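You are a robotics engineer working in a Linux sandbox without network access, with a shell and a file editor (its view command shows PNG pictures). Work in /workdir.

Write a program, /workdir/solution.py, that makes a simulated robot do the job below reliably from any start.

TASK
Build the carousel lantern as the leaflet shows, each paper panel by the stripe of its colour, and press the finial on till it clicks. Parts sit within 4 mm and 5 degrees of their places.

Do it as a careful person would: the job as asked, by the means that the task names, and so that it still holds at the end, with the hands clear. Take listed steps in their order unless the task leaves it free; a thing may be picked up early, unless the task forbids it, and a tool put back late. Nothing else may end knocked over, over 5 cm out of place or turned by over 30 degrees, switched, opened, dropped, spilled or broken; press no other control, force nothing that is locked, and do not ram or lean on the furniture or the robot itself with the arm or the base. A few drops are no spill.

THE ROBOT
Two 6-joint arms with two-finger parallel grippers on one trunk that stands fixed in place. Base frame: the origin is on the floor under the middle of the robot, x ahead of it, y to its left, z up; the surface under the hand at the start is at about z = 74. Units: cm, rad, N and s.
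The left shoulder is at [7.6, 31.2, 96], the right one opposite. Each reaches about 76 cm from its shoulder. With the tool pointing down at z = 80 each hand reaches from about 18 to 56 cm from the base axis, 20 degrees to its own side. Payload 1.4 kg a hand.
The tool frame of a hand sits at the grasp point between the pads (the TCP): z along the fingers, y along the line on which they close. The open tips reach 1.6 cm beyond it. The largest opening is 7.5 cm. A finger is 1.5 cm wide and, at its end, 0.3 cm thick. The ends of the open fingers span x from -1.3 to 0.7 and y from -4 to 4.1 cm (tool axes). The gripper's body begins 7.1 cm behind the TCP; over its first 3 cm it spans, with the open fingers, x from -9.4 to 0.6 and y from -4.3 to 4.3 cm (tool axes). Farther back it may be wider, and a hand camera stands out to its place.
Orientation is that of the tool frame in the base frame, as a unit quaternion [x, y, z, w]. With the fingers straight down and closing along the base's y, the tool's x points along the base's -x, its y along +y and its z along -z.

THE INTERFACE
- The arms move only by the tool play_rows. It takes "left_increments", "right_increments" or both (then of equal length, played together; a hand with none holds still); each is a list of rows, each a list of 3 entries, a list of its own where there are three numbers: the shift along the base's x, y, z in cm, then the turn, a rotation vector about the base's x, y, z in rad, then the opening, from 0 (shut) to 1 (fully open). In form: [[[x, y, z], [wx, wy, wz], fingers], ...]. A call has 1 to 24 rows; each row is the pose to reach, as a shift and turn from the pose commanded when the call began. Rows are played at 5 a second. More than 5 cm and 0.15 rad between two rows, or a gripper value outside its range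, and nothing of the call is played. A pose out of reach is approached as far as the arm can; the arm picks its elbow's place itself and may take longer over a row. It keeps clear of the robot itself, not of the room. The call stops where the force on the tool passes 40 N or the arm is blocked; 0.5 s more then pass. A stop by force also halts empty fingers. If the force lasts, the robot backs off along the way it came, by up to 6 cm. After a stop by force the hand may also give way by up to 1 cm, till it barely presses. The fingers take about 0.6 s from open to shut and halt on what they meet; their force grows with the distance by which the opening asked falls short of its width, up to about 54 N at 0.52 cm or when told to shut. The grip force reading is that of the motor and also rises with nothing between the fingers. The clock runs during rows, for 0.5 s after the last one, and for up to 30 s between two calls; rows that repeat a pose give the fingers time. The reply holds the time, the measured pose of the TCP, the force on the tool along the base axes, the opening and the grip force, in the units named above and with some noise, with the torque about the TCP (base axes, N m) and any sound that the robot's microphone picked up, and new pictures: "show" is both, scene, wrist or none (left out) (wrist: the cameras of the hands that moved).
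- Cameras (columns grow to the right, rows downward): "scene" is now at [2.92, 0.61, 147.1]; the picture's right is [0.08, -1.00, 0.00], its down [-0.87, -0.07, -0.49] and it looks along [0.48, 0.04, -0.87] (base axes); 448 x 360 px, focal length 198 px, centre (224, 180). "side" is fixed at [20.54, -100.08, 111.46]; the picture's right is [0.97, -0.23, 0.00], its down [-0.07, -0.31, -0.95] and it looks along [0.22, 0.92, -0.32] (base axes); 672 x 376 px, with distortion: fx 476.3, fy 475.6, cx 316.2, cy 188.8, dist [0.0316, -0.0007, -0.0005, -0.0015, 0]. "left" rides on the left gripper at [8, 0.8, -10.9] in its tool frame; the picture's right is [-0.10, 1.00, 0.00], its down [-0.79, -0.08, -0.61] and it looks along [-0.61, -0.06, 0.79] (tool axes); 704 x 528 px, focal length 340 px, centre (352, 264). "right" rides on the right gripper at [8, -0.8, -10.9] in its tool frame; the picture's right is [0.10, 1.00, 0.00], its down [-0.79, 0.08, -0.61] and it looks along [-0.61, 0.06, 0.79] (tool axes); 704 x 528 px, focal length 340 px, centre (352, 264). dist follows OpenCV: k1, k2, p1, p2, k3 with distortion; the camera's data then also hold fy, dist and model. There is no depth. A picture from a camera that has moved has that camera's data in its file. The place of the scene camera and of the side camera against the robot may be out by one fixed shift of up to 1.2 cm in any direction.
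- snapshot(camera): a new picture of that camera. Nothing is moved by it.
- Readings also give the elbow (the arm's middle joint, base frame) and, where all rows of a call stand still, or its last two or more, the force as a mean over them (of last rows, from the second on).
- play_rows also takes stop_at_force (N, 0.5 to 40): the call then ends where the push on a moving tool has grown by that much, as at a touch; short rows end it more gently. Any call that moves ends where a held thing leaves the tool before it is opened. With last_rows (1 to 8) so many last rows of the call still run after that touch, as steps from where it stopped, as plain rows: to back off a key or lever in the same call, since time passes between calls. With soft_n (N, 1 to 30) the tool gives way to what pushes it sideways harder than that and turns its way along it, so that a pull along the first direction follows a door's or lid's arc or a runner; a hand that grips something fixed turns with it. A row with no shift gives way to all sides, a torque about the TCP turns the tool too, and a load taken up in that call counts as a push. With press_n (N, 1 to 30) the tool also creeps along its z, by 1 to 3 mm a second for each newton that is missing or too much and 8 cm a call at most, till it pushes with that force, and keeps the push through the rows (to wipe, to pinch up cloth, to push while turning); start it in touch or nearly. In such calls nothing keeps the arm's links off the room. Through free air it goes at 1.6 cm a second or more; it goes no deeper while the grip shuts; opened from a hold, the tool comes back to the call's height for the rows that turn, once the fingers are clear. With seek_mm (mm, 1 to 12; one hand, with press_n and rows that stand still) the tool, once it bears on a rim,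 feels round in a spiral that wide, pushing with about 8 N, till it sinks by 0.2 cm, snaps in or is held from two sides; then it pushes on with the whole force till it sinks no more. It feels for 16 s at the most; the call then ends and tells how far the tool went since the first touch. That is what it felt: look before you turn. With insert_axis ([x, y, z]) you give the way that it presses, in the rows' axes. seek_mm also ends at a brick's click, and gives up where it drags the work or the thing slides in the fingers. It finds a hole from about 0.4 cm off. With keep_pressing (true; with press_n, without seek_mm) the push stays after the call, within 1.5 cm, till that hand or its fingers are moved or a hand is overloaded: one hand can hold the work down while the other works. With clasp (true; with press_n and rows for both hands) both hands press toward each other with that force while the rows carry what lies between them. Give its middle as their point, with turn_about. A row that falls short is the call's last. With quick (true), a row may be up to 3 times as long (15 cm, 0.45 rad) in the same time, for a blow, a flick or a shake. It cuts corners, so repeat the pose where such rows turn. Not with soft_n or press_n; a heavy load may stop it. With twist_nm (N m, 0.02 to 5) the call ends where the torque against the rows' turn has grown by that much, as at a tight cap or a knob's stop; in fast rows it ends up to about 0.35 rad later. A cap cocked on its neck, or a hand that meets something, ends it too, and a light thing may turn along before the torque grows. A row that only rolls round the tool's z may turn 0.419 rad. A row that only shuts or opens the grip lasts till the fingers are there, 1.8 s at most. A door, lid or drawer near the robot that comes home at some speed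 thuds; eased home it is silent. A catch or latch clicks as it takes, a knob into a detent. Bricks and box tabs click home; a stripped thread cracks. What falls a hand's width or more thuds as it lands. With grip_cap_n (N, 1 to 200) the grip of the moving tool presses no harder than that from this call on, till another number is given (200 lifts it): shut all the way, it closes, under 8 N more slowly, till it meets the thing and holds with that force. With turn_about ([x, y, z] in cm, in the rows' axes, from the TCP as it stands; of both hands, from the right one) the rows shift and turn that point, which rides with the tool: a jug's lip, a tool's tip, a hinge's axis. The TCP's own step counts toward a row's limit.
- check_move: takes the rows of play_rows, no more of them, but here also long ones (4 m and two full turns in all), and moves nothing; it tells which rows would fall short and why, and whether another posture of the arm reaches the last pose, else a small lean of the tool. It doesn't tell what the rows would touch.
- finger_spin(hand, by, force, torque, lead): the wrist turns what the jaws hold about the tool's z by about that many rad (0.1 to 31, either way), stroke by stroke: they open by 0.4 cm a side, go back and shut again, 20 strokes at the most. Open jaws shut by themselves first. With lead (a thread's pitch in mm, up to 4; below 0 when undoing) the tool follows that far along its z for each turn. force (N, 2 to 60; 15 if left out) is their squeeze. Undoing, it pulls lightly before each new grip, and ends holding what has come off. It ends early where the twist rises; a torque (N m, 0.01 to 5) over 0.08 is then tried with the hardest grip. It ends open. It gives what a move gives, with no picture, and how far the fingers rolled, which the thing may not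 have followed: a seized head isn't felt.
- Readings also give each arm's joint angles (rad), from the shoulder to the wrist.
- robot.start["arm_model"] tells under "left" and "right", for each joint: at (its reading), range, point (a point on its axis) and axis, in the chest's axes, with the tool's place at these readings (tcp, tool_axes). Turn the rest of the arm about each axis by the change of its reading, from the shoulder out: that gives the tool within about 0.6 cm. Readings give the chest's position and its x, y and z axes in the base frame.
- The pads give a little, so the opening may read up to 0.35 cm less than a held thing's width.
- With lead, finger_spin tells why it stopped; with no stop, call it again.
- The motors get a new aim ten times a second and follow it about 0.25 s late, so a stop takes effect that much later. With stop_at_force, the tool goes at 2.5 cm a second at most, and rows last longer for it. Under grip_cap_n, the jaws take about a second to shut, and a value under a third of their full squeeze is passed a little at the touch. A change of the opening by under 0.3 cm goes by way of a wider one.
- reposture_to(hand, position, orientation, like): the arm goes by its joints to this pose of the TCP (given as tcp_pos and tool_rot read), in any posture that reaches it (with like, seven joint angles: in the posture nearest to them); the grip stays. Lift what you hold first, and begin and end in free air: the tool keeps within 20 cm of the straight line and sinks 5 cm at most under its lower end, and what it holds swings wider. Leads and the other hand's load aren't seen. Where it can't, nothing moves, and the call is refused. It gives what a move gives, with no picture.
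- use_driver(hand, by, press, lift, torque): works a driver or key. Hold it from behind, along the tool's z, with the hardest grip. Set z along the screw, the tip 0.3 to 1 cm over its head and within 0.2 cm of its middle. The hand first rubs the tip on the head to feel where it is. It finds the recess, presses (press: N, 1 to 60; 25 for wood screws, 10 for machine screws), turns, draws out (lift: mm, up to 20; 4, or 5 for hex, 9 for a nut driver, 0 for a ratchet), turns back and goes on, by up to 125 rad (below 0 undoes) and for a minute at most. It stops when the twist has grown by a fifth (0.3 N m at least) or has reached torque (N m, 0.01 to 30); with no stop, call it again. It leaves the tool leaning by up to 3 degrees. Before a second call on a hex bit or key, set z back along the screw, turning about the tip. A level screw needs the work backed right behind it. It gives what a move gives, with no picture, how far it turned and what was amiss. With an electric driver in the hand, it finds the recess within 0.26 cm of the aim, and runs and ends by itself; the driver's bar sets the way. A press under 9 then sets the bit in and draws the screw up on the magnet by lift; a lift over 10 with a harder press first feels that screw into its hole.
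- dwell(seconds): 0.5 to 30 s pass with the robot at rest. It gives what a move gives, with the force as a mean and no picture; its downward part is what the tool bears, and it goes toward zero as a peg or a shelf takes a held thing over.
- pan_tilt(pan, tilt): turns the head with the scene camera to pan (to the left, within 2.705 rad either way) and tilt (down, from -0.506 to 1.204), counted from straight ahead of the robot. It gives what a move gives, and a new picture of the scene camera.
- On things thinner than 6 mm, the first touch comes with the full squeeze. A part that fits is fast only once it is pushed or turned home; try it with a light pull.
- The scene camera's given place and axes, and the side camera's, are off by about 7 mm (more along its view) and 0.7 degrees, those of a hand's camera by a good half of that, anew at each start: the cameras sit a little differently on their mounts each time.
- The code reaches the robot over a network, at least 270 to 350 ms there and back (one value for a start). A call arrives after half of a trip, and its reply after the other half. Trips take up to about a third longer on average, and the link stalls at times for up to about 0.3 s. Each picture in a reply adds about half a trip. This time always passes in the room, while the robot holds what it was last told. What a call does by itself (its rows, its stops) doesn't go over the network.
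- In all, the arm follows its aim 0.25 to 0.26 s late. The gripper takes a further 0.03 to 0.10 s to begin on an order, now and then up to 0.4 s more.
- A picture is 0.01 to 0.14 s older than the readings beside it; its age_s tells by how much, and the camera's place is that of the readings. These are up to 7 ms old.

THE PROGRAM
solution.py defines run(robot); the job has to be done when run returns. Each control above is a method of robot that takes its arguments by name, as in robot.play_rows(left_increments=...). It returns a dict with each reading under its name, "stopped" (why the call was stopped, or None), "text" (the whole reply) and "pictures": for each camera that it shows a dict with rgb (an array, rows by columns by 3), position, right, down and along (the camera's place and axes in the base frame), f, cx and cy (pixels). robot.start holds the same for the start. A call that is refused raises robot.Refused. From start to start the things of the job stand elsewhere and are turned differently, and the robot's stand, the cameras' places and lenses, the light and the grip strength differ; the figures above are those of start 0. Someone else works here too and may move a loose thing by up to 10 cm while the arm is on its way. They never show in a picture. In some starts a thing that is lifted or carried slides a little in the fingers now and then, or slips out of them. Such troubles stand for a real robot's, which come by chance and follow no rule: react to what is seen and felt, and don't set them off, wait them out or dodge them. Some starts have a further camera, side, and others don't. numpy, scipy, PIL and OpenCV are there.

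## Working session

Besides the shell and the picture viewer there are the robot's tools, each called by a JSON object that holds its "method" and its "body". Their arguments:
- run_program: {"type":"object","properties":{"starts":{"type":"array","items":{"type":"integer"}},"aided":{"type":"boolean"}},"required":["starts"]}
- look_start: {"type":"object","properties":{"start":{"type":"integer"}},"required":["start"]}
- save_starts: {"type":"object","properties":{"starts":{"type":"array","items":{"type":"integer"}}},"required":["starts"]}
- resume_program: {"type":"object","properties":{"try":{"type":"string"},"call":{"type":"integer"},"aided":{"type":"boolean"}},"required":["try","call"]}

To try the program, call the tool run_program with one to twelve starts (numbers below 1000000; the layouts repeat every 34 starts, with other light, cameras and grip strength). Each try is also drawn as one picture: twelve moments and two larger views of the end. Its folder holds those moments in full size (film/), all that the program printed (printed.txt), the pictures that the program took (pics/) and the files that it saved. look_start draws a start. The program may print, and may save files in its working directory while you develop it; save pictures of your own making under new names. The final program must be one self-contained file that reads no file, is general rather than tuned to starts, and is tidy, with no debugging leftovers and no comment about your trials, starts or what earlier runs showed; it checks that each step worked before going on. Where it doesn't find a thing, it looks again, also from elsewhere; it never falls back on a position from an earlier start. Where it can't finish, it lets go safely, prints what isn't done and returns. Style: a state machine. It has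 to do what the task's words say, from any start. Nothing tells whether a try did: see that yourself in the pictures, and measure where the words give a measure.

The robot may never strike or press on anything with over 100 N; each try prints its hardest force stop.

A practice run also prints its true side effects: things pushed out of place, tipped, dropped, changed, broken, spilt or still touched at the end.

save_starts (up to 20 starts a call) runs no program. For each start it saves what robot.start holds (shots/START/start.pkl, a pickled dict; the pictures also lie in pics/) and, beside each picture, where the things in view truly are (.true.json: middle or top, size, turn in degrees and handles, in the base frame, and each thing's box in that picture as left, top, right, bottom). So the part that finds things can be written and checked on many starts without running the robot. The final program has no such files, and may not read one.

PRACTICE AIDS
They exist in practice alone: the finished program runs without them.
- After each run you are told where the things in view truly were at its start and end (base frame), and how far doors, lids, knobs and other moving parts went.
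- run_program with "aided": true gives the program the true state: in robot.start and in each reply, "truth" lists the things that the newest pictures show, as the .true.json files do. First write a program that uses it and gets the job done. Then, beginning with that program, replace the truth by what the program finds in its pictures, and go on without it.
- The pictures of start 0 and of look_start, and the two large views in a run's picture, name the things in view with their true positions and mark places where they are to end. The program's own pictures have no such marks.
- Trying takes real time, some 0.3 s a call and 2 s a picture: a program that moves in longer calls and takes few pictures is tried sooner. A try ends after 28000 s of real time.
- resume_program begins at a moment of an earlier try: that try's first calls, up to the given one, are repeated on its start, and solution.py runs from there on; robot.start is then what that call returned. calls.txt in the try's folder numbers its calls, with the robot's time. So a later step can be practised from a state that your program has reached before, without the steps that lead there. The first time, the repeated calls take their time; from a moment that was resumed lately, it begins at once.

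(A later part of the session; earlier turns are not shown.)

```bash
cd /workdir && wc -l src/*.py && cat src/skills.py
```

```text
   393 src/arm.py
   209 src/choice.py
    39 src/debug.py
    17 src/ex1.py
    29 src/ex10.py
    31 src/ex2.py
    22 src/ex3.py
    15 src/ex4.py
    18 src/ex5.py
    67 src/ex6.py
    76 src/ex7.py
    38 src/ex8.py
   103 src/ex9.py
    49 src/explore_lib.py
   136 src/geom.py
    10 src/head.py
   300 src/job.py
    92 src/kin.py
   530 src/parts.py
   218 src/plan.py
   336 src/shapes.py
   540 src/skills.py
    19 src/truth.py
   352 src/vision.py
   149 src/world.py
  3788 total


# ---------------------------------------------------------------- what the hands can do

ON_PART = np.array([0.2, 0.1, 0.15, 0.03, 0.05, 0.04])      # how well the open fingers are set, in the tool's axes
SQUEEZE = (0.06, 0.12, 0.06, 0.02, 0.02, 0.02)              # how a part shifts when the fingers shut on it
SETTLING = (0.08, 0.08, 0.15, 0.015, 0.015, 0.015)          # how a part shifts when it is let go
SWINGING = np.array([0.3, 0.3, 0.003, 1e-4, 1e-4, 0.06])    # how a thing strays when it is dragged by a handle
CLEAR = 0.6             # the height over a rim at which a part is lined up
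GLANCE = 9.0            # this far from its goal a hand looks whether all is still as it was
MOVED = 0.8             # a thing that is off by more has been moved
VAGUE = 0.035           # a part whose tips are less sure than this is viewed from another side
LEAN, LEAN_BACK = 0.1, 0.26


class Trouble(Exception):
    """A step did not work out."""


class Changed(Trouble):
    """Things are not as they were when the step was planned."""


class Hands:
    """Moving, looking, taking and putting."""

    def __init__(self, kit):
        self.kit, self.rig, self.world = kit, kit.rig, kit.world

    # ---- moving

    @staticmethod
    def path(arm, q):
        """A free path to a posture, which the robot does not refuse; None if there is none."""
        for _ in range(4):
            room = Room.now(arm)
            way = room.route(arm.joints, q) if room.gap(q) > -0.1 else None
            log('  path', arm.hand, way and len(way), 'gap', room.gap(q), 'from', room.gap(arm.joints))  #D
            path = way and room.paced(way)
            if path is None or arm.may_follow(path):
                return path
        return None

    def follow(self, arm, path, rest=1):
        if not arm.follow(path, rest):
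            raise Trouble("the %s arm was stopped on its way" % arm.hand)
        arm.aim_anew()
        self.check_grip(arm)

    def take_view(self, arm, *wishes, **options):
        """Takes the arm's camera to the best view that it can get to; false if there is none."""
        self.spread(arm, OPEN)
        for _ in range(3):
            bars, q = len(arm.barred), best_view(arm, *wishes, **options)
            path = None if q is None else self.path(arm, q)
            if path is not None:
                self.follow(arm, path, 2)
            if path is not None or len(arm.barred) == bars:
                break
        return path is not None

    def go(self, arm, q, is_wary=False):
        """Takes the arm to a posture by a free way; the other arm makes room if it has to."""
        path = self.path(arm, q)
        if path is None and self.rig.other(arm).held is None:
            self.rest(self.rig.other(arm))
            path = self.path(arm, q)
        if path is None:
            raise Trouble("the %s arm finds no way" % arm.hand)
        goal = arm.tool_at(q)
        far = max([0] + [k + 1 for k, point in enumerate(path) if distance(arm.tool_at(point), goal) > GLANCE])
        if is_wary and far > 2:
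            self.follow(arm, path[:far])
            self.keep_watch(arm, *self.kit.loose_near(goal[:3, 3]))
            path = path[far:]
        self.follow(arm, path, 2)

    def rest(self, arm, aside=False):
        """Takes an arm up and out of the way: beside the trunk, or even out of the head's sight."""
        side = SIDE[arm.hand]
        tool = pose((13, 53 * side, 101), down(1.2 * side, 0.2)) if aside else pose((24, 38 * side, 108), down(0.0, 0.5))
        path = self.path(arm, arm.joints_for(tool)) if distance(tool, arm.tool) > 2.0 else None
        if path is not None:
            self.follow(arm, path)

    def make_room(self, arm, *tools):
        """Sends the other arm away if it is near any of these poses."""
        partner = self.rig.other(arm)
        joints = [q for q in map(arm.joints_for, tools) if q is not None]
        if partner.held is None and any(balls_gap(arm.balls(q), partner.balls()) < 3.0 for q in joints):
            self.rest(partner)

    @staticmethod
    def withdraw(arm, opening=None):
        arm.glide([Room(arm, opening).way_out(arm.tool)], 0.9)

    def spread(self, arm, width):
        """Sets the opening of an empty hand, where there is room for that."""
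        if abs(width - arm.grip) > 0.3:
            if width > arm.grip and Room(arm, width).gap(arm.joints) < 0.4:
                self.withdraw(arm, width)
            arm.fingers(width)

    def carry(self, arm, poses, step, free=False):
        """Takes the held part along straight lines through these poses."""
        if not arm.glide([T @ inv(arm.held.local) for T in poses], step, free):
            raise Trouble("the %s cannot be moved on" % arm.held.name)
        self.check_grip(arm)

    # ---- looking

    def look(self, arm, *things):
        """Measures things with the arm's camera; tells for each whether it is there, or None if it is out of sight."""
        picture = self.rig.look(arm)
        return {thing: self.kit.spot(picture, thing) for thing in things}

    def keep_watch(self, arm, *things):
        """The same, while a plan relies on the loose things staying where they are."""
        before = {thing: thing.pose() for thing in things if thing in self.kit.loose()}
        found = self.look(arm, *things)
        for thing, T in before.items():
            if np.abs(thing.all_balls(thing.pose()) - thing.all_balls(T)).max() > MOVED:
                raise Changed("the %s has moved" % thing.name)
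        return found

    def watch(self, arm, points, reach, wish, tools):
        """Sets the free hand's camera on the held part, out of the way of these poses of the hand that holds it."""
        watcher = self.rig.other(arm)
        joints = [q for q in map(arm.joints_for, tools) if q is not None]
        if self.take_view(watcher, points, reach, wish, [arm.held], np.vstack([arm.balls(q) for q in joints + [arm.joints]])):
            return [watcher]
        log('NO WATCH')  #D
        self.make_room(arm, *tools)
        return []

    def watch_tips(self, arm, goal):
        """The same, to see the part go into its place, across the direction in which that is least sure."""
        part = arm.held
        tool, tips = goal @ inv(part.local), apply(goal, part.tips) + part.entry * UP
        points = np.vstack([around(tip + height * UP, 0.8) for tip in tips for height in (0.2, 2.0)])
        tools = [tool, backed_off(tool, 7.0), shifted(tool, (part.entry + HOVER) * UP)]
        return self.watch(arm, points, 18.0 + np.linalg.norm(tips[0] - tips.mean(0)), across(part.vagueness()[1]), tools)

    def view_flank(self, arm):
        """Measures the held part from the side, which the hand's own camera cannot do."""
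        part, ahead = arm.held, arm.tool[:3, 1]
        points = apply(part.pose(), part.balls[::1 + len(part.balls) // 12, :3])
        for watcher in self.watch(arm, points, 24.0, lambda *way: 7.0 * (1.0 - (ray_of(*way) @ ahead) ** 2), []):
            self.look(watcher, part)
        self.look(arm, part)

    # ---- taking

    def check_grip(self, arm):
        part = arm.held
        if part is not None and arm.opening < 0.5 * part.width:
            arm.held = None
            part.forget()
            raise Trouble("the %s has slipped out of the fingers" % part.name)

    def reach_round(self, arm, part, hold):
        """Sets the open fingers round a part that stands, lies or is held by the other hand."""
        opening, planned = part.width + part.spare, part.pose() @ hold
        things = [part.parent, part] if isinstance(part.parent, Body) else [part]
        is_passed = isinstance(part.parent, Arm)
        before = Room(arm, opening, partner=None if is_passed else NOBODY).way_out(planned)
        self.make_room(arm, planned, before)
        self.spread(arm, opening)
        self.go(arm, arm.joints_for(before), not is_passed)
        found = self.look(arm, *things)
        if not any(found.values()) or (found[part] is False and not part.is_stowed):
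            things[-1 if not part.is_stowed else 0].is_missed = not is_passed
            raise Trouble("the %s is not seen where it was" % part.name)
        tool = part.pose() @ hold
        if distance(tool, planned) > 1.5 or angle(tool, planned) > 0.15:
            raise Changed("the %s has moved" % part.name)
        if not arm.glide([backed_off(tool, distance(before, planned) - 1.0), tool], 0.8):
            raise Trouble("the hand does not get to the " + part.name)
        self.keep_watch(arm, *things)
        arm.settle(HERE, part.pose() @ hold, ON_PART, tries=6)
        log('set', show(inv(part.pose() @ hold) @ arm.tool))  #D
        if not arm.is_at(HERE, part.pose() @ hold, 3.2 * ON_PART):
            raise Trouble("the fingers do not get round the " + part.name)

    def grip(self, arm, part, hold):
        part.bad_holds.append(part.pose() @ hold)
        try:
            self.reach_round(arm, part, hold)
        except Changed:
            part.bad_holds.pop()
            raise
        arm.fingers(0.0, part.force)
        log('grip', part.name, arm.opening, arm.reply[arm.hand + '_grasp_force'])  #D
        if not max(0.5 * part.width, part.width - 0.45) < arm.opening < part.width + 0.3:
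            raise Trouble("the fingers have missed the " + part.name)
        part.bad_holds.pop()

    def take(self, arm, part, hold):
        """Grips a part and lifts it free, or takes it over from the other hand."""
        self.grip(arm, part, hold)
        giver, lift = self.rig.other(arm), part.rise()
        is_passed = giver.held is part
        if is_passed:
            giver.fingers(part.width + part.spare)
            giver.held = None
        else:
            part.home = part.pose()
        self.world.attach(part, arm)
        arm.held, part.is_stowed = part, False
        self.world.loosen(part, SQUEEZE, arm.tool)
        self.look(arm, part)
        if is_passed:
            self.withdraw(giver)
        else:
            self.carry(arm, [shifted(part.pose(), lift * UP)], 0.5)
        self.world.loosen(part, SLIDE, arm.tool)
        self.world.loosen(part, SQUEEZE, arm.tool)
        part.come_square(arm)
        self.look(arm, part)
        log('held', show(inv(hold) @ inv(part.local)))  #D

    def pass_on(self, giver, new_hold, meeting):
        part = giver.held
        self.make_room(giver, meeting @ inv(part.local))
        self.go(giver, giver.joints_for(meeting @ inv(part.local)))
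        self.world.loosen(part, SLIDE, giver.tool)
        self.view_flank(giver)
        self.take(self.rig.other(giver), part, new_hold)

    def drag(self, carrier, goal):
        """Slides the rack or the base over the table, by something that sits in it; small parts are laid aside first."""
        for part in in_the_way(carrier, goal):
            _, arm, hold, _ = picks(part)[0]
            self.take(arm, part, hold)
            self.set_down(arm, carrier.all_balls(goal))
        cost, *way = best_handle(carrier, goal)
        if cost == math.inf:
            raise Trouble("there is nothing to slide the %s by" % carrier.name)
        arm, handle, hold = way
        self.make_room(arm, goal @ handle.local @ hold)
        self.grip(arm, handle, hold)
        aim = shifted(goal @ inv(carrier.pose()) @ arm.tool, -0.3 * UP)
        for _ in range(3):
            start, tool = carrier.pose(), arm.tool
            has_gone = arm.glide([aim], 0.4, free=False)
            pivot = pose([*arm.tool[:2, 3], tool[2, 3]], rot_z(yaw_of(arm.tool @ inv(tool))))
            carrier.local = pivot @ pose(-tool[:3, 3]) @ start
            self.world.loosen(carrier, SWINGING, pivot)
            self.look(arm, carrier)
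            carrier.slid = carrier.pose() @ inv(start) @ carrier.slid
            aim = shifted(aim, (goal - carrier.pose())[:3, 3])
            log('dragged', carrier.name, show(inv(goal) @ carrier.pose()), np.array(arm.reply[arm.hand + '_contact_force']))  #D
            if not has_gone or distance(carrier.pose(), goal) < 0.6 or distance(aim, arm.tool) > 5.0:
                break
        arm.relax()
        arm.fingers(handle.width + handle.spare)
        self.withdraw(arm)
        self.world.loosen(carrier, 0.6 * SWINGING, pivot)
        self.look(arm, carrier)
        self.world.loosen(carrier, 0.6 * SWINGING, pivot)
        carrier.is_missed = True

    # ---- putting

    def measure(self, arms, goal):
        """Looks at the held part and its place; gives the place as it is now known."""
        part = arms[0].held
        for arm in reversed(arms):
            self.keep_watch(arm, *part.bearers(), part)
        self.check_grip(arms[0])
        return part.nearest_place(goal)

    def bring(self, arm, goal, slack):
        """Brings the held part over its place; gives the arms that see it, and the place."""
        part, hold = arm.held, inv(arm.held.local)
        low, high = (shifted(goal, height * UP) @ hold for height in part.heights(slack))
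        self.make_room(arm, low, high)
        self.go(arm, arm.joints_for(high), True)
        self.world.loosen(part, SLIDE, arm.tool)
        goal = self.measure([arm], goal)
        arms = [arm] + self.watch_tips(arm, goal)
        goal = self.measure(arms, goal)
        if distance(hold, inv(part.local)) > 0.6 or angle(hold, inv(part.local)) > 0.08:
            raise Changed("the %s has slid in the fingers" % part.name)
        return arms, goal

    def line_up(self, arms, goal, lead):
        """Sets the part's mouth on the arc that leads down to the rim of its place."""
        arm, part = arms[0], arms[0].held
        above = pose(part.entry * UP) @ lead
        self.carry(arm, [shifted(goal @ above, -CLEAR * arm.fall(part.local @ part.mouth))], 0.5, True)
        for k in range(3):
            goal = self.measure(arms, goal)
            log('  vague', 10 * part.vagueness()[0])  #D
            if k == 0 and part.vagueness()[0] > VAGUE:
                arms[1:] = self.watch_tips(arm, goal)
                goal = self.measure(arms, goal)
                log('  vague again', 10 * part.vagueness()[0])  #D
            target = part.local @ part.mouth, goal @ above @ part.mouth, part.aim, CLEAR
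            log('  lined', 10 * (arm.miss(*target)[0] * part.aim)[:3], np.degrees((arm.miss(*target)[0] * part.aim)[3:]))  #D
            if arm.is_at(*target):
                break
            arm.settle(*target)
        return goal

    def lower_in(self, arms, goal, way, offset):
        """Lowers the part on to its place's rim and on, straight or with a small search; the soft arm gives way."""
        arm, part = arms[0], arms[0].held
        goal = self.line_up(arms, goal, pose(offset))
        point, side = part.local @ part.mouth, goal[:3, 0]
        touch = arm.fall(point) * ((part.pose() @ part.mouth)[2, 3] - (goal @ part.mouth)[2, 3] - part.entry + 0.3)
        if way == "stir":
            spiral = [(0.1 + 0.02 * k) * rot_z(2.4 * k) @ side - (0.1 + 0.05 * k) * UP for k in range(10)]
            arm.feel(point, [touch, touch, *(touch + spiral), touch - UP], 0.6)
        elif way == "rock":
            swings = [0.25 * (-1) ** k * side - 0.17 * (k + 1) * UP for k in range(3)]
            arm.feel(point, [touch, touch, *(touch + swings), touch - 0.8 * UP], 0.25)
        else:
            arm.feel(point, [touch, touch - 0.6 * UP])
        return self.measure(arms, goal)

    def lean_in(self, arms, goal):
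        """Dips one corner of a square tenon into its hole, then draws it into the hole's corner."""
        arm, part = arms[0], arms[0].held
        toward = unit(np.sign(goal[:3, :3].T @ (shoulder(arm.hand) - goal[:3, 3])) * [1.0, 1.0, 0.0])
        corner = part.mouth @ pose(0.85 * toward)

        def leaning(lean, back):
            return pose(-back * toward) @ corner @ pose(turn=rot(lean * np.cross(UP, toward))) @ inv(corner)

        goal = self.line_up(arms, goal, leaning(LEAN, LEAN_BACK))
        steps = ((0.5, LEAN, LEAN_BACK), (0.6, LEAN, -0.2), (1.1, 0.5 * LEAN, -0.1))
        self.carry(arm, [goal @ pose((part.entry - depth) * UP) @ leaning(*how) for depth, *how in steps], 0.15)
        return self.measure(arms, goal)

    def can_lean(self, arm, goal):
        """Whether the arm has room to lean the held part a little toward itself."""
        part = arm.held
        axis = np.cross(UP, unit((shoulder(arm.hand) - goal[:3, 3]) * [1.0, 1.0, 0.0]))
        tool = pose(goal[:3, 3] + part.entry * UP, rot(LEAN * axis) @ goal[:3, :3]) @ inv(part.local)
        return effort(Room(arm), tool, shifted(tool, -UP), shifted(tool, UP)) < math.inf

    def lift_out(self, arm, goal, clearance):
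        """Lifts the held part straight up until its tips are this far over the rim."""
        part = arm.held
        lowest = (apply(part.pose(), part.tips) - apply(goal, part.tips))[:, 2].min()
        if lowest < part.entry + clearance - 0.3:
            rises = (part.entry + share * clearance - lowest for share in (1.0, 0.6, 0.3))
            goals = [shifted(part.pose(), rise * UP) for rise in rises]
            self.carry(arm, [next((T for T in goals if arm.line([T @ inv(part.local)], 0.4)), goals[0])], 0.4)

    def let_go(self, arm, parent):
        part = arm.held
        arm.relax()
        arm.fingers(part.width + part.spare / 2)
        self.world.attach(part, parent)
        arm.held, part.is_missed = None, parent is None
        self.world.loosen(part, SETTLING)
        self.withdraw(arm)

    def set_down(self, arm, shunned=NOBODY):
        """Lays the held part on a free spot of the table, away from these balls, or else back where it was taken."""
        part, hold = arm.held, inv(arm.held.local)
        others, points = self.kit.beside(part), self.kit.grid(6.0)
        points = points[np.argsort(np.linalg.norm(points - arm.tool[:3, 3], axis=1))[:40]]
        spots = [T for T in self.kit.resting_poses(part, part.rests[-1][::4], points)
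                 if others.gap(moved_balls(shifted(T, UP), part.balls)) > 0.7
                 and balls_gap(moved_balls(T, part.balls), shunned) > 6.0]
        homes = [part.home] if isinstance(part, Panel) else []      # lying flat, a panel gives the fingers no hold
        cost, *goal = Placing(part, homes).direct(arm, hold, 0.1)
        if cost == math.inf:
            cost, *goal = Placing(part, spots).direct(arm, hold, 0.1)
        goal = goal[0] if cost < math.inf else part.home
        above = shifted(goal, (part.lift + 1.0) * UP)
        self.make_room(arm, goal @ hold, above @ hold)
        if Room.now(arm).gap_at(above @ hold) < -0.1:
            self.put_down_here(arm)
            return
        self.go(arm, arm.joints_for(above @ hold), True)
        arm.settle(part.local, above, part.aim)
        arm.glide([goal @ hold], 0.4, free=False)
        self.let_go(arm, None)

    def put_down_here(self, arm):
        """Lowers the held part straight on to whatever is under it."""
        room = Room.now(arm)
        free = itertools.takewhile(lambda T: room.gap_at(T) > -0.1, (shifted(arm.tool, -0.5 * k * UP) for k in range(80)))
        arm.glide([arm.tool, *free][-1:], 0.6, free=False)
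        self.let_go(arm, None)

    def come_clear(self, arm):
        """Gets a hand out of whatever it was doing."""
        part = arm.held
        if part is not None:
            self.check_grip(arm)
            for goal in part.places():
                if np.hypot(*(part.pose() - goal)[:2, 3]) < 3.0 and tilt_of(part.pose()) < 0.4:
                    self.lift_out(arm, goal, HOVER)
        elif arm.grip == 0.0:
            arm.relax()
            arm.fingers(arm.opening + 2.0)
            self.withdraw(arm)
        elif Room(arm).gap(arm.joints) < SAFE - 0.3:
            self.withdraw(arm)


# ---------------------------------------------------------------- looking for things

HEAD_POSES = ((0.0, 1.05), (0.4, 0.95), (-0.4, 0.95))
BASE_VIEWS = ((34, -45, 40), (27, -85, 45), (27, -10, 35))      # distance, azimuth of the left camera, slant


class Search:
    """The looking round with the head and with the hands' cameras."""

    def __init__(self, hands):
        self.hands, self.kit, self.rig = hands, hands.kit, hands.rig

    def from_above(self, pan, tilt):
        for arm in self.rig.arms:
            self.hands.rest(arm, aside=True)
        self.rig.call("pan_tilt", pan=pan, tilt=tilt)
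        return self.rig.look_from_above()

    def view(self, arm, points, reach, wish, thing):
        """Takes a picture of some points from well above the table, and measures the thing and all that is loose."""
        if not self.hands.take_view(arm, points, reach, wish, [thing], lowest=TABLE_Z + 10):
            return None, None
        picture = self.rig.look(arm)
        loose = self.kit.loose()
        found = {other: self.kit.spot(picture, other) for other in loose + [thing] * (thing not in loose)}
        return picture, found[thing]

    def close_look(self, thing, point, wish):
        """The same, by whichever hand is nearer."""
        size = float(np.clip(np.abs(thing.balls[:, :2]).max(), 1.8, 9.0))
        for arm in sorted(self.rig.arms, key=lambda arm: -SIDE[arm.hand] * point[1]):
            if arm.held is None:
                self.hands.make_room(arm, pose(point + 12 * UP, down(0.0, 0.5)))
                picture, found = self.view(arm, around(point, size), 20.0 + 1.3 * size, wish, thing)
                if picture is not None:
                    return picture, found
        return None, None

    def overview(self):
        """Finds the big things with the head; true once the base and the rack are known."""
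        kit = self.kit
        for pan, tilt in HEAD_POSES:
            picture = self.from_above(pan, tilt)
            for thing in (kit.base, kit.rack, kit.leaflet, kit.table, kit.tray, kit.frame):
                if not thing.is_known():
                    kit.discover(picture, thing)
            if all(thing.is_known() for thing in (kit.base, kit.rack, kit.table)):
                break
        return all(thing.is_known() or self.find(thing) for thing in (kit.base, kit.rack))

    def calibrate(self):
        """Each hand sees the base from three sides, which tells how far off its arm and its camera are."""
        base = self.kit.base
        for arm in self.rig.arms:
            for reach, azimuth, slant in BASE_VIEWS:
                wish = liking(azimuth * SIDE[arm.hand] * DEGREE, slant * DEGREE)
                self.view(arm, around(base.pose()[:3, 3], 8.0), reach, wish, base)
            self.hands.rest(arm)

    def read_rack(self):
        """Measures the rack and tells the panels in it apart."""
        rack = self.kit.rack
        for azimuth in (-0.3, 0.4, -0.9):
            picture, found = self.close_look(rack, rack.pose()[:3, 3] + 3 * UP, liking(azimuth, 40 * DEGREE))
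            if found:
                self.kit.sort_panels(picture)
                return True
        return False

    def leads(self, thing, chances):
        """Where to look for a thing: where it was, where the head sees colours like its own, and where it may hide."""
        if thing.is_known() or thing.last_seen is not None:
            yield thing.middle() if thing.is_known() else thing.last_seen
        picture = self.from_above(*HEAD_POSES[0])
        chances.rule_out(picture, 0.15)
        if self.kit.discover(picture, thing):
            yield thing.middle()
        for k, T in itertools.zip_longest(range(14), self.kit.guesses(picture, thing)[:4]):
            if T is not None and chances.is_open(thing.middle(T)):
                yield thing.middle(T)
            yield from [chances.best_spot()] * (k > 0)

    def bear_out(self, thing):
        """Views a thing from other sides until its pose is sure; false if it is not borne out."""
        rays = [] if thing.hint is None else [thing.hint[1]]
        for slant in (30, 50, 35, 45, 25, 40):
            if not thing.is_sure():
                picture, found = self.close_look(thing, thing.middle(), unlike(rays, slant * DEGREE))
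                if found is False:
                    return False
                rays += [] if picture is None else [unit(thing.middle() - picture.camera.pose()[:3, 3])]
        return thing.hint is None

    def find(self, thing):
        """Follows the leads until the thing is found."""
        chances = Chances(self.kit, thing)
        for point in self.leads(thing, chances):
            log('find', thing.name, np.array(point))  #D
            picture, found = self.close_look(thing, point, unlike([]))
            if found and self.bear_out(thing):
                thing.is_missed = False
                return True
            if (found is not None or thing.hint) and thing.is_known() and isinstance(thing, Part):
                thing.forget()
            chances.note_try(point)
            if picture is not None:
                chances.rule_out(picture, 0.1 ** picture.overlooks(chances.points))
        return False


class Chances:
    """How likely a thing that is not found is to be at each free spot of the table."""

    def __init__(self, kit, thing):
        self.thing, self.points = thing, kit.free_spots(thing, 3.0)
        middle, radius = (kit.usual_place(thing), 34.0) if thing.last_seen is None else (thing.last_seen, 14.0)
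        reach = cdist(self.points, [shoulder(hand) for hand in HANDS]).min(1)
        self.weights = 1.0 / (1.0 + (cdist(self.points, [middle])[:, 0] / radius) ** 6 + (reach / 74.0) ** 40)
        self.tried = []

    def rule_out(self, picture, factors):
        corners = np.vstack([around(point, 1.2) for point in self.points])
        seen = picture.frames(corners) & ~picture.hidden(corners, self.thing)
        self.weights *= np.where(seen.reshape(-1, 5).mean(1) > 0.7, factors, 1.0)

    def note_try(self, point):
        self.tried.append(point)
        self.weights[np.linalg.norm(self.points - point, axis=1) < 5.0] *= 0.3

    def is_open(self, point):
        return all(np.linalg.norm(point - other) > 4.0 for other in self.tried)

    def best_spot(self):
        return self.points[(self.weights ** 0.5 * (np.exp(-np.square(cdist(self.points, self.points) / 9.0)) @ self.weights)).argmax()]
```

```bash
cd /workdir && cat src/job.py
```

```text
# ---------------------------------------------------------------- the job, as a state machine

State = enum.Enum("State", "SURVEY CHOOSE FIND MAKE_WAY TAKE PASS_ON BRING FIT SEAT CLICK RELEASE CHECK "
                           "DRAW_NEAR TIDY INSPECT RECOVER SET_DOWN GIVE_UP PARK DONE")
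PATIENCE = 7.0      # the setbacks allowed for one part
SLACKS = ((0.0, 0.0), (0.05, 2.0), (0.5, 8.0), (1.0, 12.0))      # how far a placing is skimped, and the cost of that
TRIES = 6           # the tries at a hole before the part is lifted and viewed anew


class Job:
    """Each state is a method that does one step, checks it, and gives the next state."""

    def __init__(self, robot):
        self.rig = Rig(robot)
        self.kit = Kit(self.rig)
        self.hands = Hands(self.kit)
        self.search = Search(self.hands)
        self.part, self.sought, self.plan = None, None, None
        self.arms, self.goal, self.slack, self.tries = [], None, 0.0, 0
        self.is_surveyed, self.searched = False, set()
        self.setbacks, self.failures = collections.Counter(), 0      # for each part, and in the present hold
        self.trouble = None

    def run(self):
        state = State.SURVEY
        while state is not State.DONE:
            log('==', state.name, self.part and self.part.name, 'cpu', _time.process_time())  #D
            try:
                state = getattr(self, state.name.lower())()
            except Exception as trouble:
                log('TROUBLE', repr(trouble) if isinstance(trouble, Trouble) else _tb.format_exc())  #D
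                state = self.after_trouble(state, trouble)
        self.report()

    def after_trouble(self, state, trouble):
        if state in (State.GIVE_UP, State.PARK):
            return State.PARK if state is State.GIVE_UP else State.DONE
        self.trouble = trouble
        self.setbacks[self.part] += 0.4 if isinstance(trouble, Changed) else 1.0
        self.failures += state in (State.FIT, State.SEAT, State.CLICK) and not isinstance(trouble, Changed)
        return State.RECOVER if self.setbacks[self.part] < PATIENCE else State.GIVE_UP

    def holder(self):
        return next((arm for arm in self.rig.arms if arm.held is not None), None)

    def has_clicked(self):
        return self.part is self.kit.finial and self.rig.has_clicked

    def report(self):
        left = [part.name for part in self.kit.to_do()]
        if left:
            print("Not done: %s (%s)." % (", ".join(left), self.trouble))
        else:
            print("The lantern is built and the finial has clicked.")
        if self.rack_is_off():
            print("Not done: the rack is not back in its place.")

    def rack_is_off(self):
        rack = self.kit.rack
        return rack.is_known() and distance(rack.slid @ rack.pose(), rack.pose()) > 2.5

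    # ---- getting ready

    def survey(self):
        if not self.search.overview():
            raise Trouble("the base or the rack is not found")
        self.search.calibrate()
        if not self.search.read_rack():
            self.search.find(self.kit.rack)
            raise Trouble("the rack is not seen clearly")
        self.is_surveyed = True
        return State.CHOOSE

    def choose(self):
        """Picks the next part, the hand for it and the grip."""
        kit = self.kit
        parts = kit.next_parts()
        if not parts:
            return State.TIDY
        if self.part not in parts:
            self.part = parts[0]
        missing = [thing for thing in (kit.base, kit.rack) if thing.is_missed]
        missing += [thing for thing in kit.loose() if isinstance(thing, Part) and thing not in self.searched
                    and (not thing.is_known() or thing.hint or (thing in parts and not thing.is_sure()))]
        missing += [part for part in parts if not part.is_known() or part.hint or part.is_missed]
        if missing:
            self.sought = missing[0]
            return State.FIND
        parts = sorted(parts, key=lambda part: (part is not self.part or not self.setbacks[part], part.pose()[0, 3]))
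        for part in parts:
            cost, *plan = Placing(part, part.next_places()).best_pick()
            log('pick', part.name, cost, plan and plan[0].hand)  #D
            if cost < math.inf:
                self.part, self.plan = part, plan
                return State.TAKE
        self.part = parts[0]
        return State.MAKE_WAY

    def find(self):
        self.searched.add(self.sought)
        if not self.search.find(self.sought) and (self.sought in self.kit.next_parts() or self.sought.is_missed):
            self.setbacks[self.part] += 2.0
            raise Trouble("the %s is not found" % self.sought.name)
        return State.CHOOSE

    def make_way(self):
        """No hand can do the part as things stand: the rack or the base is slid a little, or the part is laid nearer."""
        kit, part = self.kit, self.part
        if Placing(part, part.next_places()).least_cost() == math.inf:
            carrier, goal = kit.base, best_slide(kit.base, lambda: hardest_placing(kit), 5.0)
        else:
            carrier, goal = kit.rack, best_slide(kit.rack, lambda: Placing(part, part.next_places()).best_pick()[0], 8.0)
        if goal is None:
            starts = [] if part.is_stowed else picks(part)
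            if not starts:
                part.is_missed = True
                raise Trouble("no hand can bring the %s to its place" % part.name)
            self.plan = starts[0][1:3]
            return State.TAKE
        self.setbacks[part] += 0.4
        self.hands.drag(carrier, goal)
        return State.CHOOSE if self.setbacks[part] < PATIENCE else State.GIVE_UP

    def draw_near(self):
        """With the spindle as a handle, draws the base to where all the rest can be placed."""
        goal = best_slide(self.kit.base, lambda: hardest_placing(self.kit), 5.0)
        if goal is not None:
            self.hands.drag(self.kit.base, goal)
        return State.CHOOSE

    # ---- one part

    def take(self):
        arm, hold = self.plan
        self.failures = 0
        self.hands.take(arm, self.part, hold)
        return State.BRING

    def bring(self):
        arm, part = self.holder(), self.part
        placing, hold = Placing(part, part.next_places()), inv(part.local)
        for self.slack, risk in SLACKS:
            cost, goal = placing.direct(arm, hold, self.slack)
            if cost < math.inf:
                break
        way = placing.best_way([(0.0, arm, hold)], (cost + risk + 4.0 * self.failures,))
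        log('way', cost, way[0], len(way), 'slack', self.slack)  #D
        if len(way) > 1:
            self.plan = way[3:]
            return State.PASS_ON
        if cost == math.inf:
            return State.SET_DOWN
        self.arms, self.goal = self.hands.bring(arm, goal, self.slack)
        self.tries, self.rig.has_clicked = 0, False
        return State.FIT

    def pass_on(self):
        self.setbacks[self.part] += 0.3
        self.hands.pass_on(self.holder(), *self.plan)
        self.failures = 0
        return State.BRING if self.setbacks[self.part] < PATIENCE else State.GIVE_UP

    def fit(self):
        """One try at getting the part's tips into their place."""
        arm, part = self.arms[0], self.part
        way = part.ways_in[self.tries % len(part.ways_in)]
        if way == "lean" and self.hands.can_lean(arm, self.goal):
            self.goal = self.hands.lean_in(self.arms, self.goal)
        else:
            offset = 0.15 * (self.tries > 1) * rot_z(RANDOM.uniform(0.0, 2 * math.pi))[0]
            self.goal = self.hands.lower_in(self.arms, self.goal, "stir" if way == "lean" else way, offset)
        log('>> FIT', way, part.name, show(inv(self.goal @ pose(part.entry * UP) @ part.mouth) @ part.pose() @ part.mouth), np.array(part.over(self.goal)))  #D
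        if part.is_in(self.goal) or self.has_clicked():
            return State.SEAT
        self.tries += 1
        if self.tries == TRIES:
            raise Trouble("the %s does not go into its place" % part.name)
        self.hands.lift_out(arm, self.goal, 1.2 - 0.3 * self.slack)
        self.kit.world.loosen(part, SLIDE, arm.tool)
        return State.FIT

    def seat(self):
        """Lowers the part to the bottom of its place, a few centimetres at a time."""
        arm, part = self.arms[0], self.part
        low = part.heights(self.slack)[0]
        height = part.over(self.goal)[1] - low
        aim = height - 3.2 if height > 4.0 else -0.2
        self.hands.carry(arm, [shifted(self.goal, (low + aim) * UP)], 0.5 if height > 4.0 else 0.3)
        self.goal = self.hands.measure(self.arms, self.goal)
        if part is self.kit.finial:
            return State.CLICK
        if aim < 0.0 and part.over(self.goal)[1] > low + 0.25:
            arm.press(part.local, 3.0)
            self.goal = self.hands.measure(self.arms, self.goal)
        aside, now = part.over(self.goal)
        log('>> SEAT', part.name, show(inv(self.goal) @ part.pose()), aside, now, np.array(arm.reply[arm.hand + '_contact_force']))  #D
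        if aside > 0.6 or now - low > (height - 1.0 if aim > 0.0 else 0.45):
            raise Trouble("the %s sticks on its way down" % part.name)
        return State.SEAT if aim > 0.0 else State.RELEASE

    def click(self):
        for force in (4.0, 8.0, 12.0, 17.0):
            if not self.has_clicked():
                self.arms[0].press(self.part.local, force)
        if not self.has_clicked():
            raise Trouble("the finial does not click")
        return State.RELEASE

    def release(self):
        self.hands.let_go(self.arms[0], self.kit.base)
        return State.CHECK

    def check(self):
        """Sees whether the part stays in its place with the hand away."""
        part = self.part
        found = [self.hands.look(arm, *part.bearers(), part)[part] for arm in self.arms]
        for azimuth in (-0.7, 0.7):
            if not (any(found) and part.is_right()):
                found.append(self.search.close_look(part, part.middle(), liking(azimuth, 40 * DEGREE))[1])
        log('>> CHECK', part.name, found, show(inv(part.nearest_place(part.pose())) @ part.pose()))  #D
        if not self.has_clicked() and not (any(found) and part.is_right()):
            part.is_missed = not any(found)
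            raise Trouble("the %s does not sit right" % part.name)
        self.kit.fix(part)
        return State.DRAW_NEAR if part is self.kit.spindle else State.CHOOSE

    # ---- the end

    def tidy(self):
        """Slides the rack back, if it was drawn far."""
        rack, self.part = self.kit.rack, None
        if not self.rack_is_off():
            return State.INSPECT
        if not self.search.find(rack):
            raise Trouble("the rack is not found")
        goals = [between(rack.pose(), inv(rack.slid) @ rack.pose(), share) for share in (1.0, 0.85, 0.7, 0.55)]
        goal = next((T for T in goals if not in_the_way(rack, T) and best_handle(rack, T)[0] < math.inf), None)
        if goal is None:
            return State.INSPECT
        self.setbacks[None] += 1.0
        self.hands.drag(rack, goal)
        return State.TIDY if self.setbacks[None] < PATIENCE else State.INSPECT

    def inspect(self):
        """A last look at the whole lantern, from both sides."""
        kit = self.kit
        parts = [part for part in kit.panels + [kit.frame, kit.finial] if part.is_placed]
        for arm in self.rig.arms:
            wish = liking(-0.8 * SIDE[arm.hand], 60 * DEGREE)
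            picture, _ = self.search.view(arm, around(kit.base.pose()[:3, 3] + 10 * UP, 8.0), 34.0, wish, kit.base)
            for part in parts if picture is not None else ():
                picture.locate(part)
            self.hands.rest(arm)
        for part in parts:
            log('>> END', part.name, show(inv(part.nearest_place(part.pose())) @ part.pose()))  #D
            if not part.is_right():
                part.is_placed, self.trouble = False, "it has shifted since it was placed"
        return State.PARK

    def recover(self):
        if self.has_clicked():
            self.kit.fix(self.part)
            return State.CHOOSE if self.holder() is None else State.RELEASE
        for arm in self.rig.arms:
            self.hands.come_clear(arm)
        if not self.is_surveyed:
            return State.SURVEY
        if self.holder() is None:
            return State.CHOOSE
        return State.BRING if self.holder().held is self.part else State.SET_DOWN

    def set_down(self):
        """The part is of no use in this grip: it is laid down, to be taken anew."""
        self.setbacks[self.part] += 1.0
        self.hands.set_down(self.holder())
        return State.CHOOSE if self.setbacks[self.part] < PATIENCE else State.GIVE_UP

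    def give_up(self):
        """Lets go of all, as gently as can be."""
        hands = self.hands
        if self.has_clicked() and self.holder() is not None:
            hands.let_go(self.holder(), self.kit.base)
        for arm, step in itertools.product(self.rig.arms, (hands.come_clear, hands.set_down, hands.put_down_here)):
            if arm.held is not None or step == hands.come_clear:
                with contextlib.suppress(Trouble):
                    step(arm)
        if self.is_surveyed and self.part is not None and self.part not in (self.kit.spindle, self.kit.frame): log('SKIP', self.part.name); [s.remove(self.part) for s in self.kit.steps if self.part in s and s.__class__ is list]; self.part = None; return State.CHOOSE  #D
        return State.PARK

    def park(self):
        for arm in self.rig.arms:
            self.hands.rest(arm)
        return State.DONE


def run(robot):
    robot = instrument(robot)  #D
    Job(robot).run()
```

```bash
cd /workdir && cat src/choice.py
```

```text
# ---------------------------------------------------------------- choosing hands and grips

NOBODY = np.zeros((0, 4))
PASSING = 5.0      # the cost of passing a part from hand to hand
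MEETING = np.array([36.0, 0.0, 102.0])
SLIPS = [pose(UP + sign * np.array(shift), rot_y(sign * turn)) @ pose(-UP)      # how a hold may turn out
         for shift, turn in (((0.5, 0, 0), 0.0), ((0, 0, 0.4), 0.0), ((0, 0, 0), 0.08)) for sign in (-1, 1)]


def effort(room, *tools, lenient=False):
    """A cost for having the tool at all these poses; infinite where it cannot be."""
    joints = [room.arm.joints_for(T) for T in tools]
    cost = max(strain(room.arm, q, 0.025 if lenient else 0.055) for q in joints)
    for q in joints if cost < math.inf else ():
        gap = room.gap(q)
        if gap < (-0.15 if lenient else 0.05):
            return math.inf
        cost += 1.5 * max(0.0, 0.8 - gap)
    return cost


def picks(part):
    """The ways in which the part can be taken, the best first: cost, arm, hold and grip.

    A hold is the tool's pose in the part's frame.
    """
    found = []
    for arm in part.kit.rig.arms:
        room = Room(arm, part.width + part.spare, ignore=[part], partner=NOBODY)
        for grip, turn in itertools.product(part.grips, part.turns):
            tool = part.pose() @ turn @ grip.pose
            if arm.margin(arm.joints_for(tool)) > 0.0:
                cost = effort(room, tool, backed_off(tool), shifted(tool, part.rise() * UP))
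                cost += sum(4.0 for bad in part.bad_holds if distance(bad, tool) < 2.0 and angle(bad, tool) < 0.35)
                if cost < math.inf:
                    found.append((cost + grip.cost, arm, turn @ grip.pose, grip))
    return sorted(found, key=lambda option: option[0])


class Placing:
    """The ways in which the hands can get a part to one of some places."""

    def __init__(self, part, places):
        self.part, self.places, self.rig = part, places, part.kit.rig
        self.rooms = {arm: Room(arm, part.width + part.spare / 2, ignore=[part], partner=NOBODY) for arm in self.rig.arms}
        self.hands = {arm: arm.hand_balls(part.width + part.spare) for arm in self.rig.arms}
        self.by_grip = {}
        self.holder = part.parent if isinstance(part.parent, Arm) else None

    def price(self, arm, tool, slack):
        low, high = (shifted(tool, height * UP) for height in self.part.heights(slack))
        return effort(self.rooms[arm], low, backed_off(low, 2.5), high, lenient=slack > 0.0) + self.part.awkwardness(tool)

    def direct(self, arm, hold, slack=0.0):
        """The least cost of placing the part with this hold, and the part's pose then."""
        goals = [place @ turn for place in self.places for turn in self.part.turns]
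        return cheapest([(self.price(arm, goal @ hold, slack), goal) for goal in goals])

    def cost(self, arm, grip):
        """The same for a grip that is yet to be taken; it is dearer if a small slip would spoil it."""
        if (arm, grip) not in self.by_grip:
            hold = self.part.squared(grip.pose)
            cost, goal = self.direct(arm, hold)
            spoilt = [self.price(arm, goal @ hold @ slip, 1.0) == math.inf for slip in SLIPS if cost < math.inf]
            self.by_grip[arm, grip] = cost + 2.5 * sum(spoilt)
        return self.by_grip[arm, grip]

    def least_cost(self, enough=2.5):
        """The cost of placing the part in the best grip for that, or in one that is good enough."""
        least = math.inf
        for grip, arm in itertools.product(sorted(self.part.grips, key=lambda grip: grip.cost), self.rig.arms):
            if least > enough:
                least = min(least, self.cost(arm, grip))
        return least

    def passing(self, starts, limit=math.inf):
        """The best way on from one of these (cost, arm, hold) by the other hand.

        Gives the cost, that arm and hold, the other hand's hold and the part's pose when it is passed.
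        """
        part, best, tried = self.part, (limit,), 0
        if min((start[0] for start in starts), default=math.inf) + PASSING >= limit:
            return (math.inf,)
        pairs = [(cost + PASSING + grip.cost + self.cost(self.rig.other(arm), grip), arm, hold, turn @ grip.pose)
                 for cost, arm, hold in starts for grip in part.grips for turn in part.turns[::1 + part.sides // 12]]
        for cost, arm, hold, new_hold in sorted(pairs, key=lambda pair: pair[0])[:4000]:
            if cost + 1.0 >= best[0] or tried > 40:
                break
            if self.has_room(arm, hold, new_hold):
                price, *meeting = self.meeting(arm, hold, new_hold)
                best, tried = cheapest([best, (cost + price, arm, hold, new_hold, *meeting)]), tried + 1
        return best if len(best) > 1 else (math.inf,)

    def passing_twice(self, starts):
        """The same, where the part has to come back to the first hand in a new hold."""
        new_holds = [turn @ grip.pose for grip in self.part.grips for turn in self.part.turns[::1 + self.part.sides // 6]]
        for cost, arm, hold in starts[:8] if self.least_cost() < math.inf else ():
            middles = [(cost + PASSING, self.rig.other(arm), new) for new in new_holds if self.has_room(arm, hold, new)]
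            for _ in range(3 + 12 // len(starts)):
                best = self.passing(middles)
                if best[0] == math.inf:
                    break
                price, *meeting = self.meeting(arm, hold, best[2])
                if price < math.inf:
                    return best[0] + price, arm, hold, best[2], *meeting
                middles = [middle for middle in middles if middle[2] is not best[2]]
        return (math.inf,)

    def has_room(self, giver, hold, new_hold):
        """Whether both hands can have hold of the part at once, and each can back off; a planned hold needs more room."""
        need = 1.15 if giver is self.holder else 1.5
        return all(balls_gap(moved_balls(backed_off(hold, one), self.hands[giver]),
                             moved_balls(backed_off(new_hold, two), self.hands[self.rig.other(giver)])) > need
                   for one, two in ((0.0, 0.0), (0.0, BACK_OFF), (BACK_OFF, 0.0)))

    def meeting(self, giver, hold, new_hold):
        """The best pose of the part for the other hand to take it in: cost and pose."""
        taker, part = self.rig.other(giver), self.part
        easy = [down(-0.9 * SIDE[arm.hand], 0.8) @ T[:3, :3].T for arm, T in ((giver, hold), (taker, new_hold))]
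        mean = Rotation.from_matrix(easy).mean().as_matrix()
        options = []
        for scatter in RANDOM.normal(size=(300, 6)).clip(-2, 2) * [4.0, 4.0, 3.0, 0.5, 0.5, 0.5]:
            T = pose(MEETING + scatter[:3], rot(scatter[3:]) @ mean) @ pose(-(hold[:3, 3] + new_hold[:3, 3]) / 2)
            cost = strain(giver, giver.joints_for(T @ hold)) + 0.6 * tilt_of(T)
            if cost < math.inf:
                options.append((cost + strain(taker, taker.joints_for(T @ new_hold)), T))
        for cost, T in sorted(options, key=lambda option: option[0])[:25]:
            for arm, mine, theirs in ((giver, hold, new_hold), (taker, new_hold, hold)):
                if cost < math.inf:
                    waiting = self.rig.other(arm)
                    partner = waiting.balls(waiting.joints_for(T @ theirs), waiting.hand_balls(part.width))
                    room = Room(arm, part.width + part.spare, ignore=[part], partner=partner)
                    cost += effort(room, T @ mine, backed_off(T @ mine))
            if cost < math.inf and self.rooms[giver].solids.gap(moved_balls(T, part.balls)) > 2.0:
                return cost, T
        return (math.inf,)

    def best_way(self, starts, direct):
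        best = cheapest([direct, self.passing(starts, direct[0])])
        return best if best[0] < math.inf else self.passing_twice(starts)

    def best_pick(self):
        """The best way to begin: cost, arm and hold."""
        starts = picks(self.part)
        direct = cheapest([(cost + self.cost(arm, grip), arm, hold) for cost, arm, hold, grip in starts])
        return self.best_way([start[:3] for start in starts[:60]], direct)[:3]


# ---------------------------------------------------------------- choosing how to slide the rack or the base

SLIDES = sorted(((x, y, 0.0) for x in np.arange(-12.0, 3.0, 2.0) for y in np.arange(-10.0, 11.0, 2.5) if x or y),
                key=np.linalg.norm)


def in_the_way(carrier, goal):
    """The things that the carrier would run into when it is slid to this pose; the table, if it would leave that."""
    kit, here = carrier.kit, carrier.all_balls(carrier.pose())
    shares = np.linspace(0.0, 1.0, int(distance(carrier.pose(), goal)) + 2)[1:]
    swept = np.vstack([carrier.all_balls(between(carrier.pose(), goal, share)) for share in shares])
    found = [kit.table] * bool(kit.on_the_table(carrier.all_balls(goal)[:, :3]).mean() < 0.9)
    for thing in kit.world.things():
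        solids, rise = Solids([(thing.shape, thing.pose())]), [0, 0, 1.5 * (thing in (kit.table, kit.trunk)), 0]
        if not thing.rides_on(carrier) and solids.gap(swept + rise) < min(solids.gap(here + rise) - 0.05, 1.0):
            found.append(thing)
    return found


def best_handle(carrier, goal):
    """The best way to drag the carrier to this pose by something that sits in it: cost, arm, handle and hold."""
    options = []
    for handle in (member for member, _ in carrier.family() if member.is_snug and member.parent is carrier):
        for cost, arm, hold, _ in picks(handle)[:40]:
            for share in (0.5, 1.0, 1.15):
                with supposing(carrier, between(carrier.pose(), goal, share)):
                    room, tool = Room(arm, handle.width + handle.spare, ignore=[handle], partner=NOBODY), handle.pose() @ hold
                    cost += effort(room, tool, backed_off(tool)) / 3
            options.append((cost + 0.5 * (tool[2, 3] - TABLE_Z), arm, handle, hold))
    return cheapest(options)


def best_slide(carrier, hardship, enough):
    """Where to slide the carrier so that the hardship (a cost) is least; None if it is best left where it is."""
    options = [(hardship(), None)]
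    for shift in SLIDES if options[0][0] > enough else ():
        price, goal = 1.0 + 0.5 * np.linalg.norm(shift), shifted(carrier.pose(), shift)
        if price + enough / 2 > cheapest(options)[0]:
            break
        blockers = in_the_way(carrier, goal)
        if all(thing in carrier.kit.loose() and thing.is_small for thing in blockers):
            with supposing(carrier, goal):
                cost = price + 6.0 * len(blockers) + hardship()
            log('  slide', carrier.name, np.array(shift), cost, len(blockers))  #D
            if cost < cheapest(options)[0] and best_handle(carrier, goal)[0] < math.inf and all(map(picks, blockers)):
                options.append((cost, goal))
    return cheapest(options)[1]


def hardest_placing(kit):
    """The cost of the hardest of all placings that are yet to come."""
    worst = 0.0
    with contextlib.ExitStack() as built:
        for part in kit.to_do():
            place = part.next_places()[0]
            if worst < math.inf:
                worst = max(worst, Placing(part, [place]).least_cost())
            built.enter_context(supposing(part, place, True))
    return worst
```

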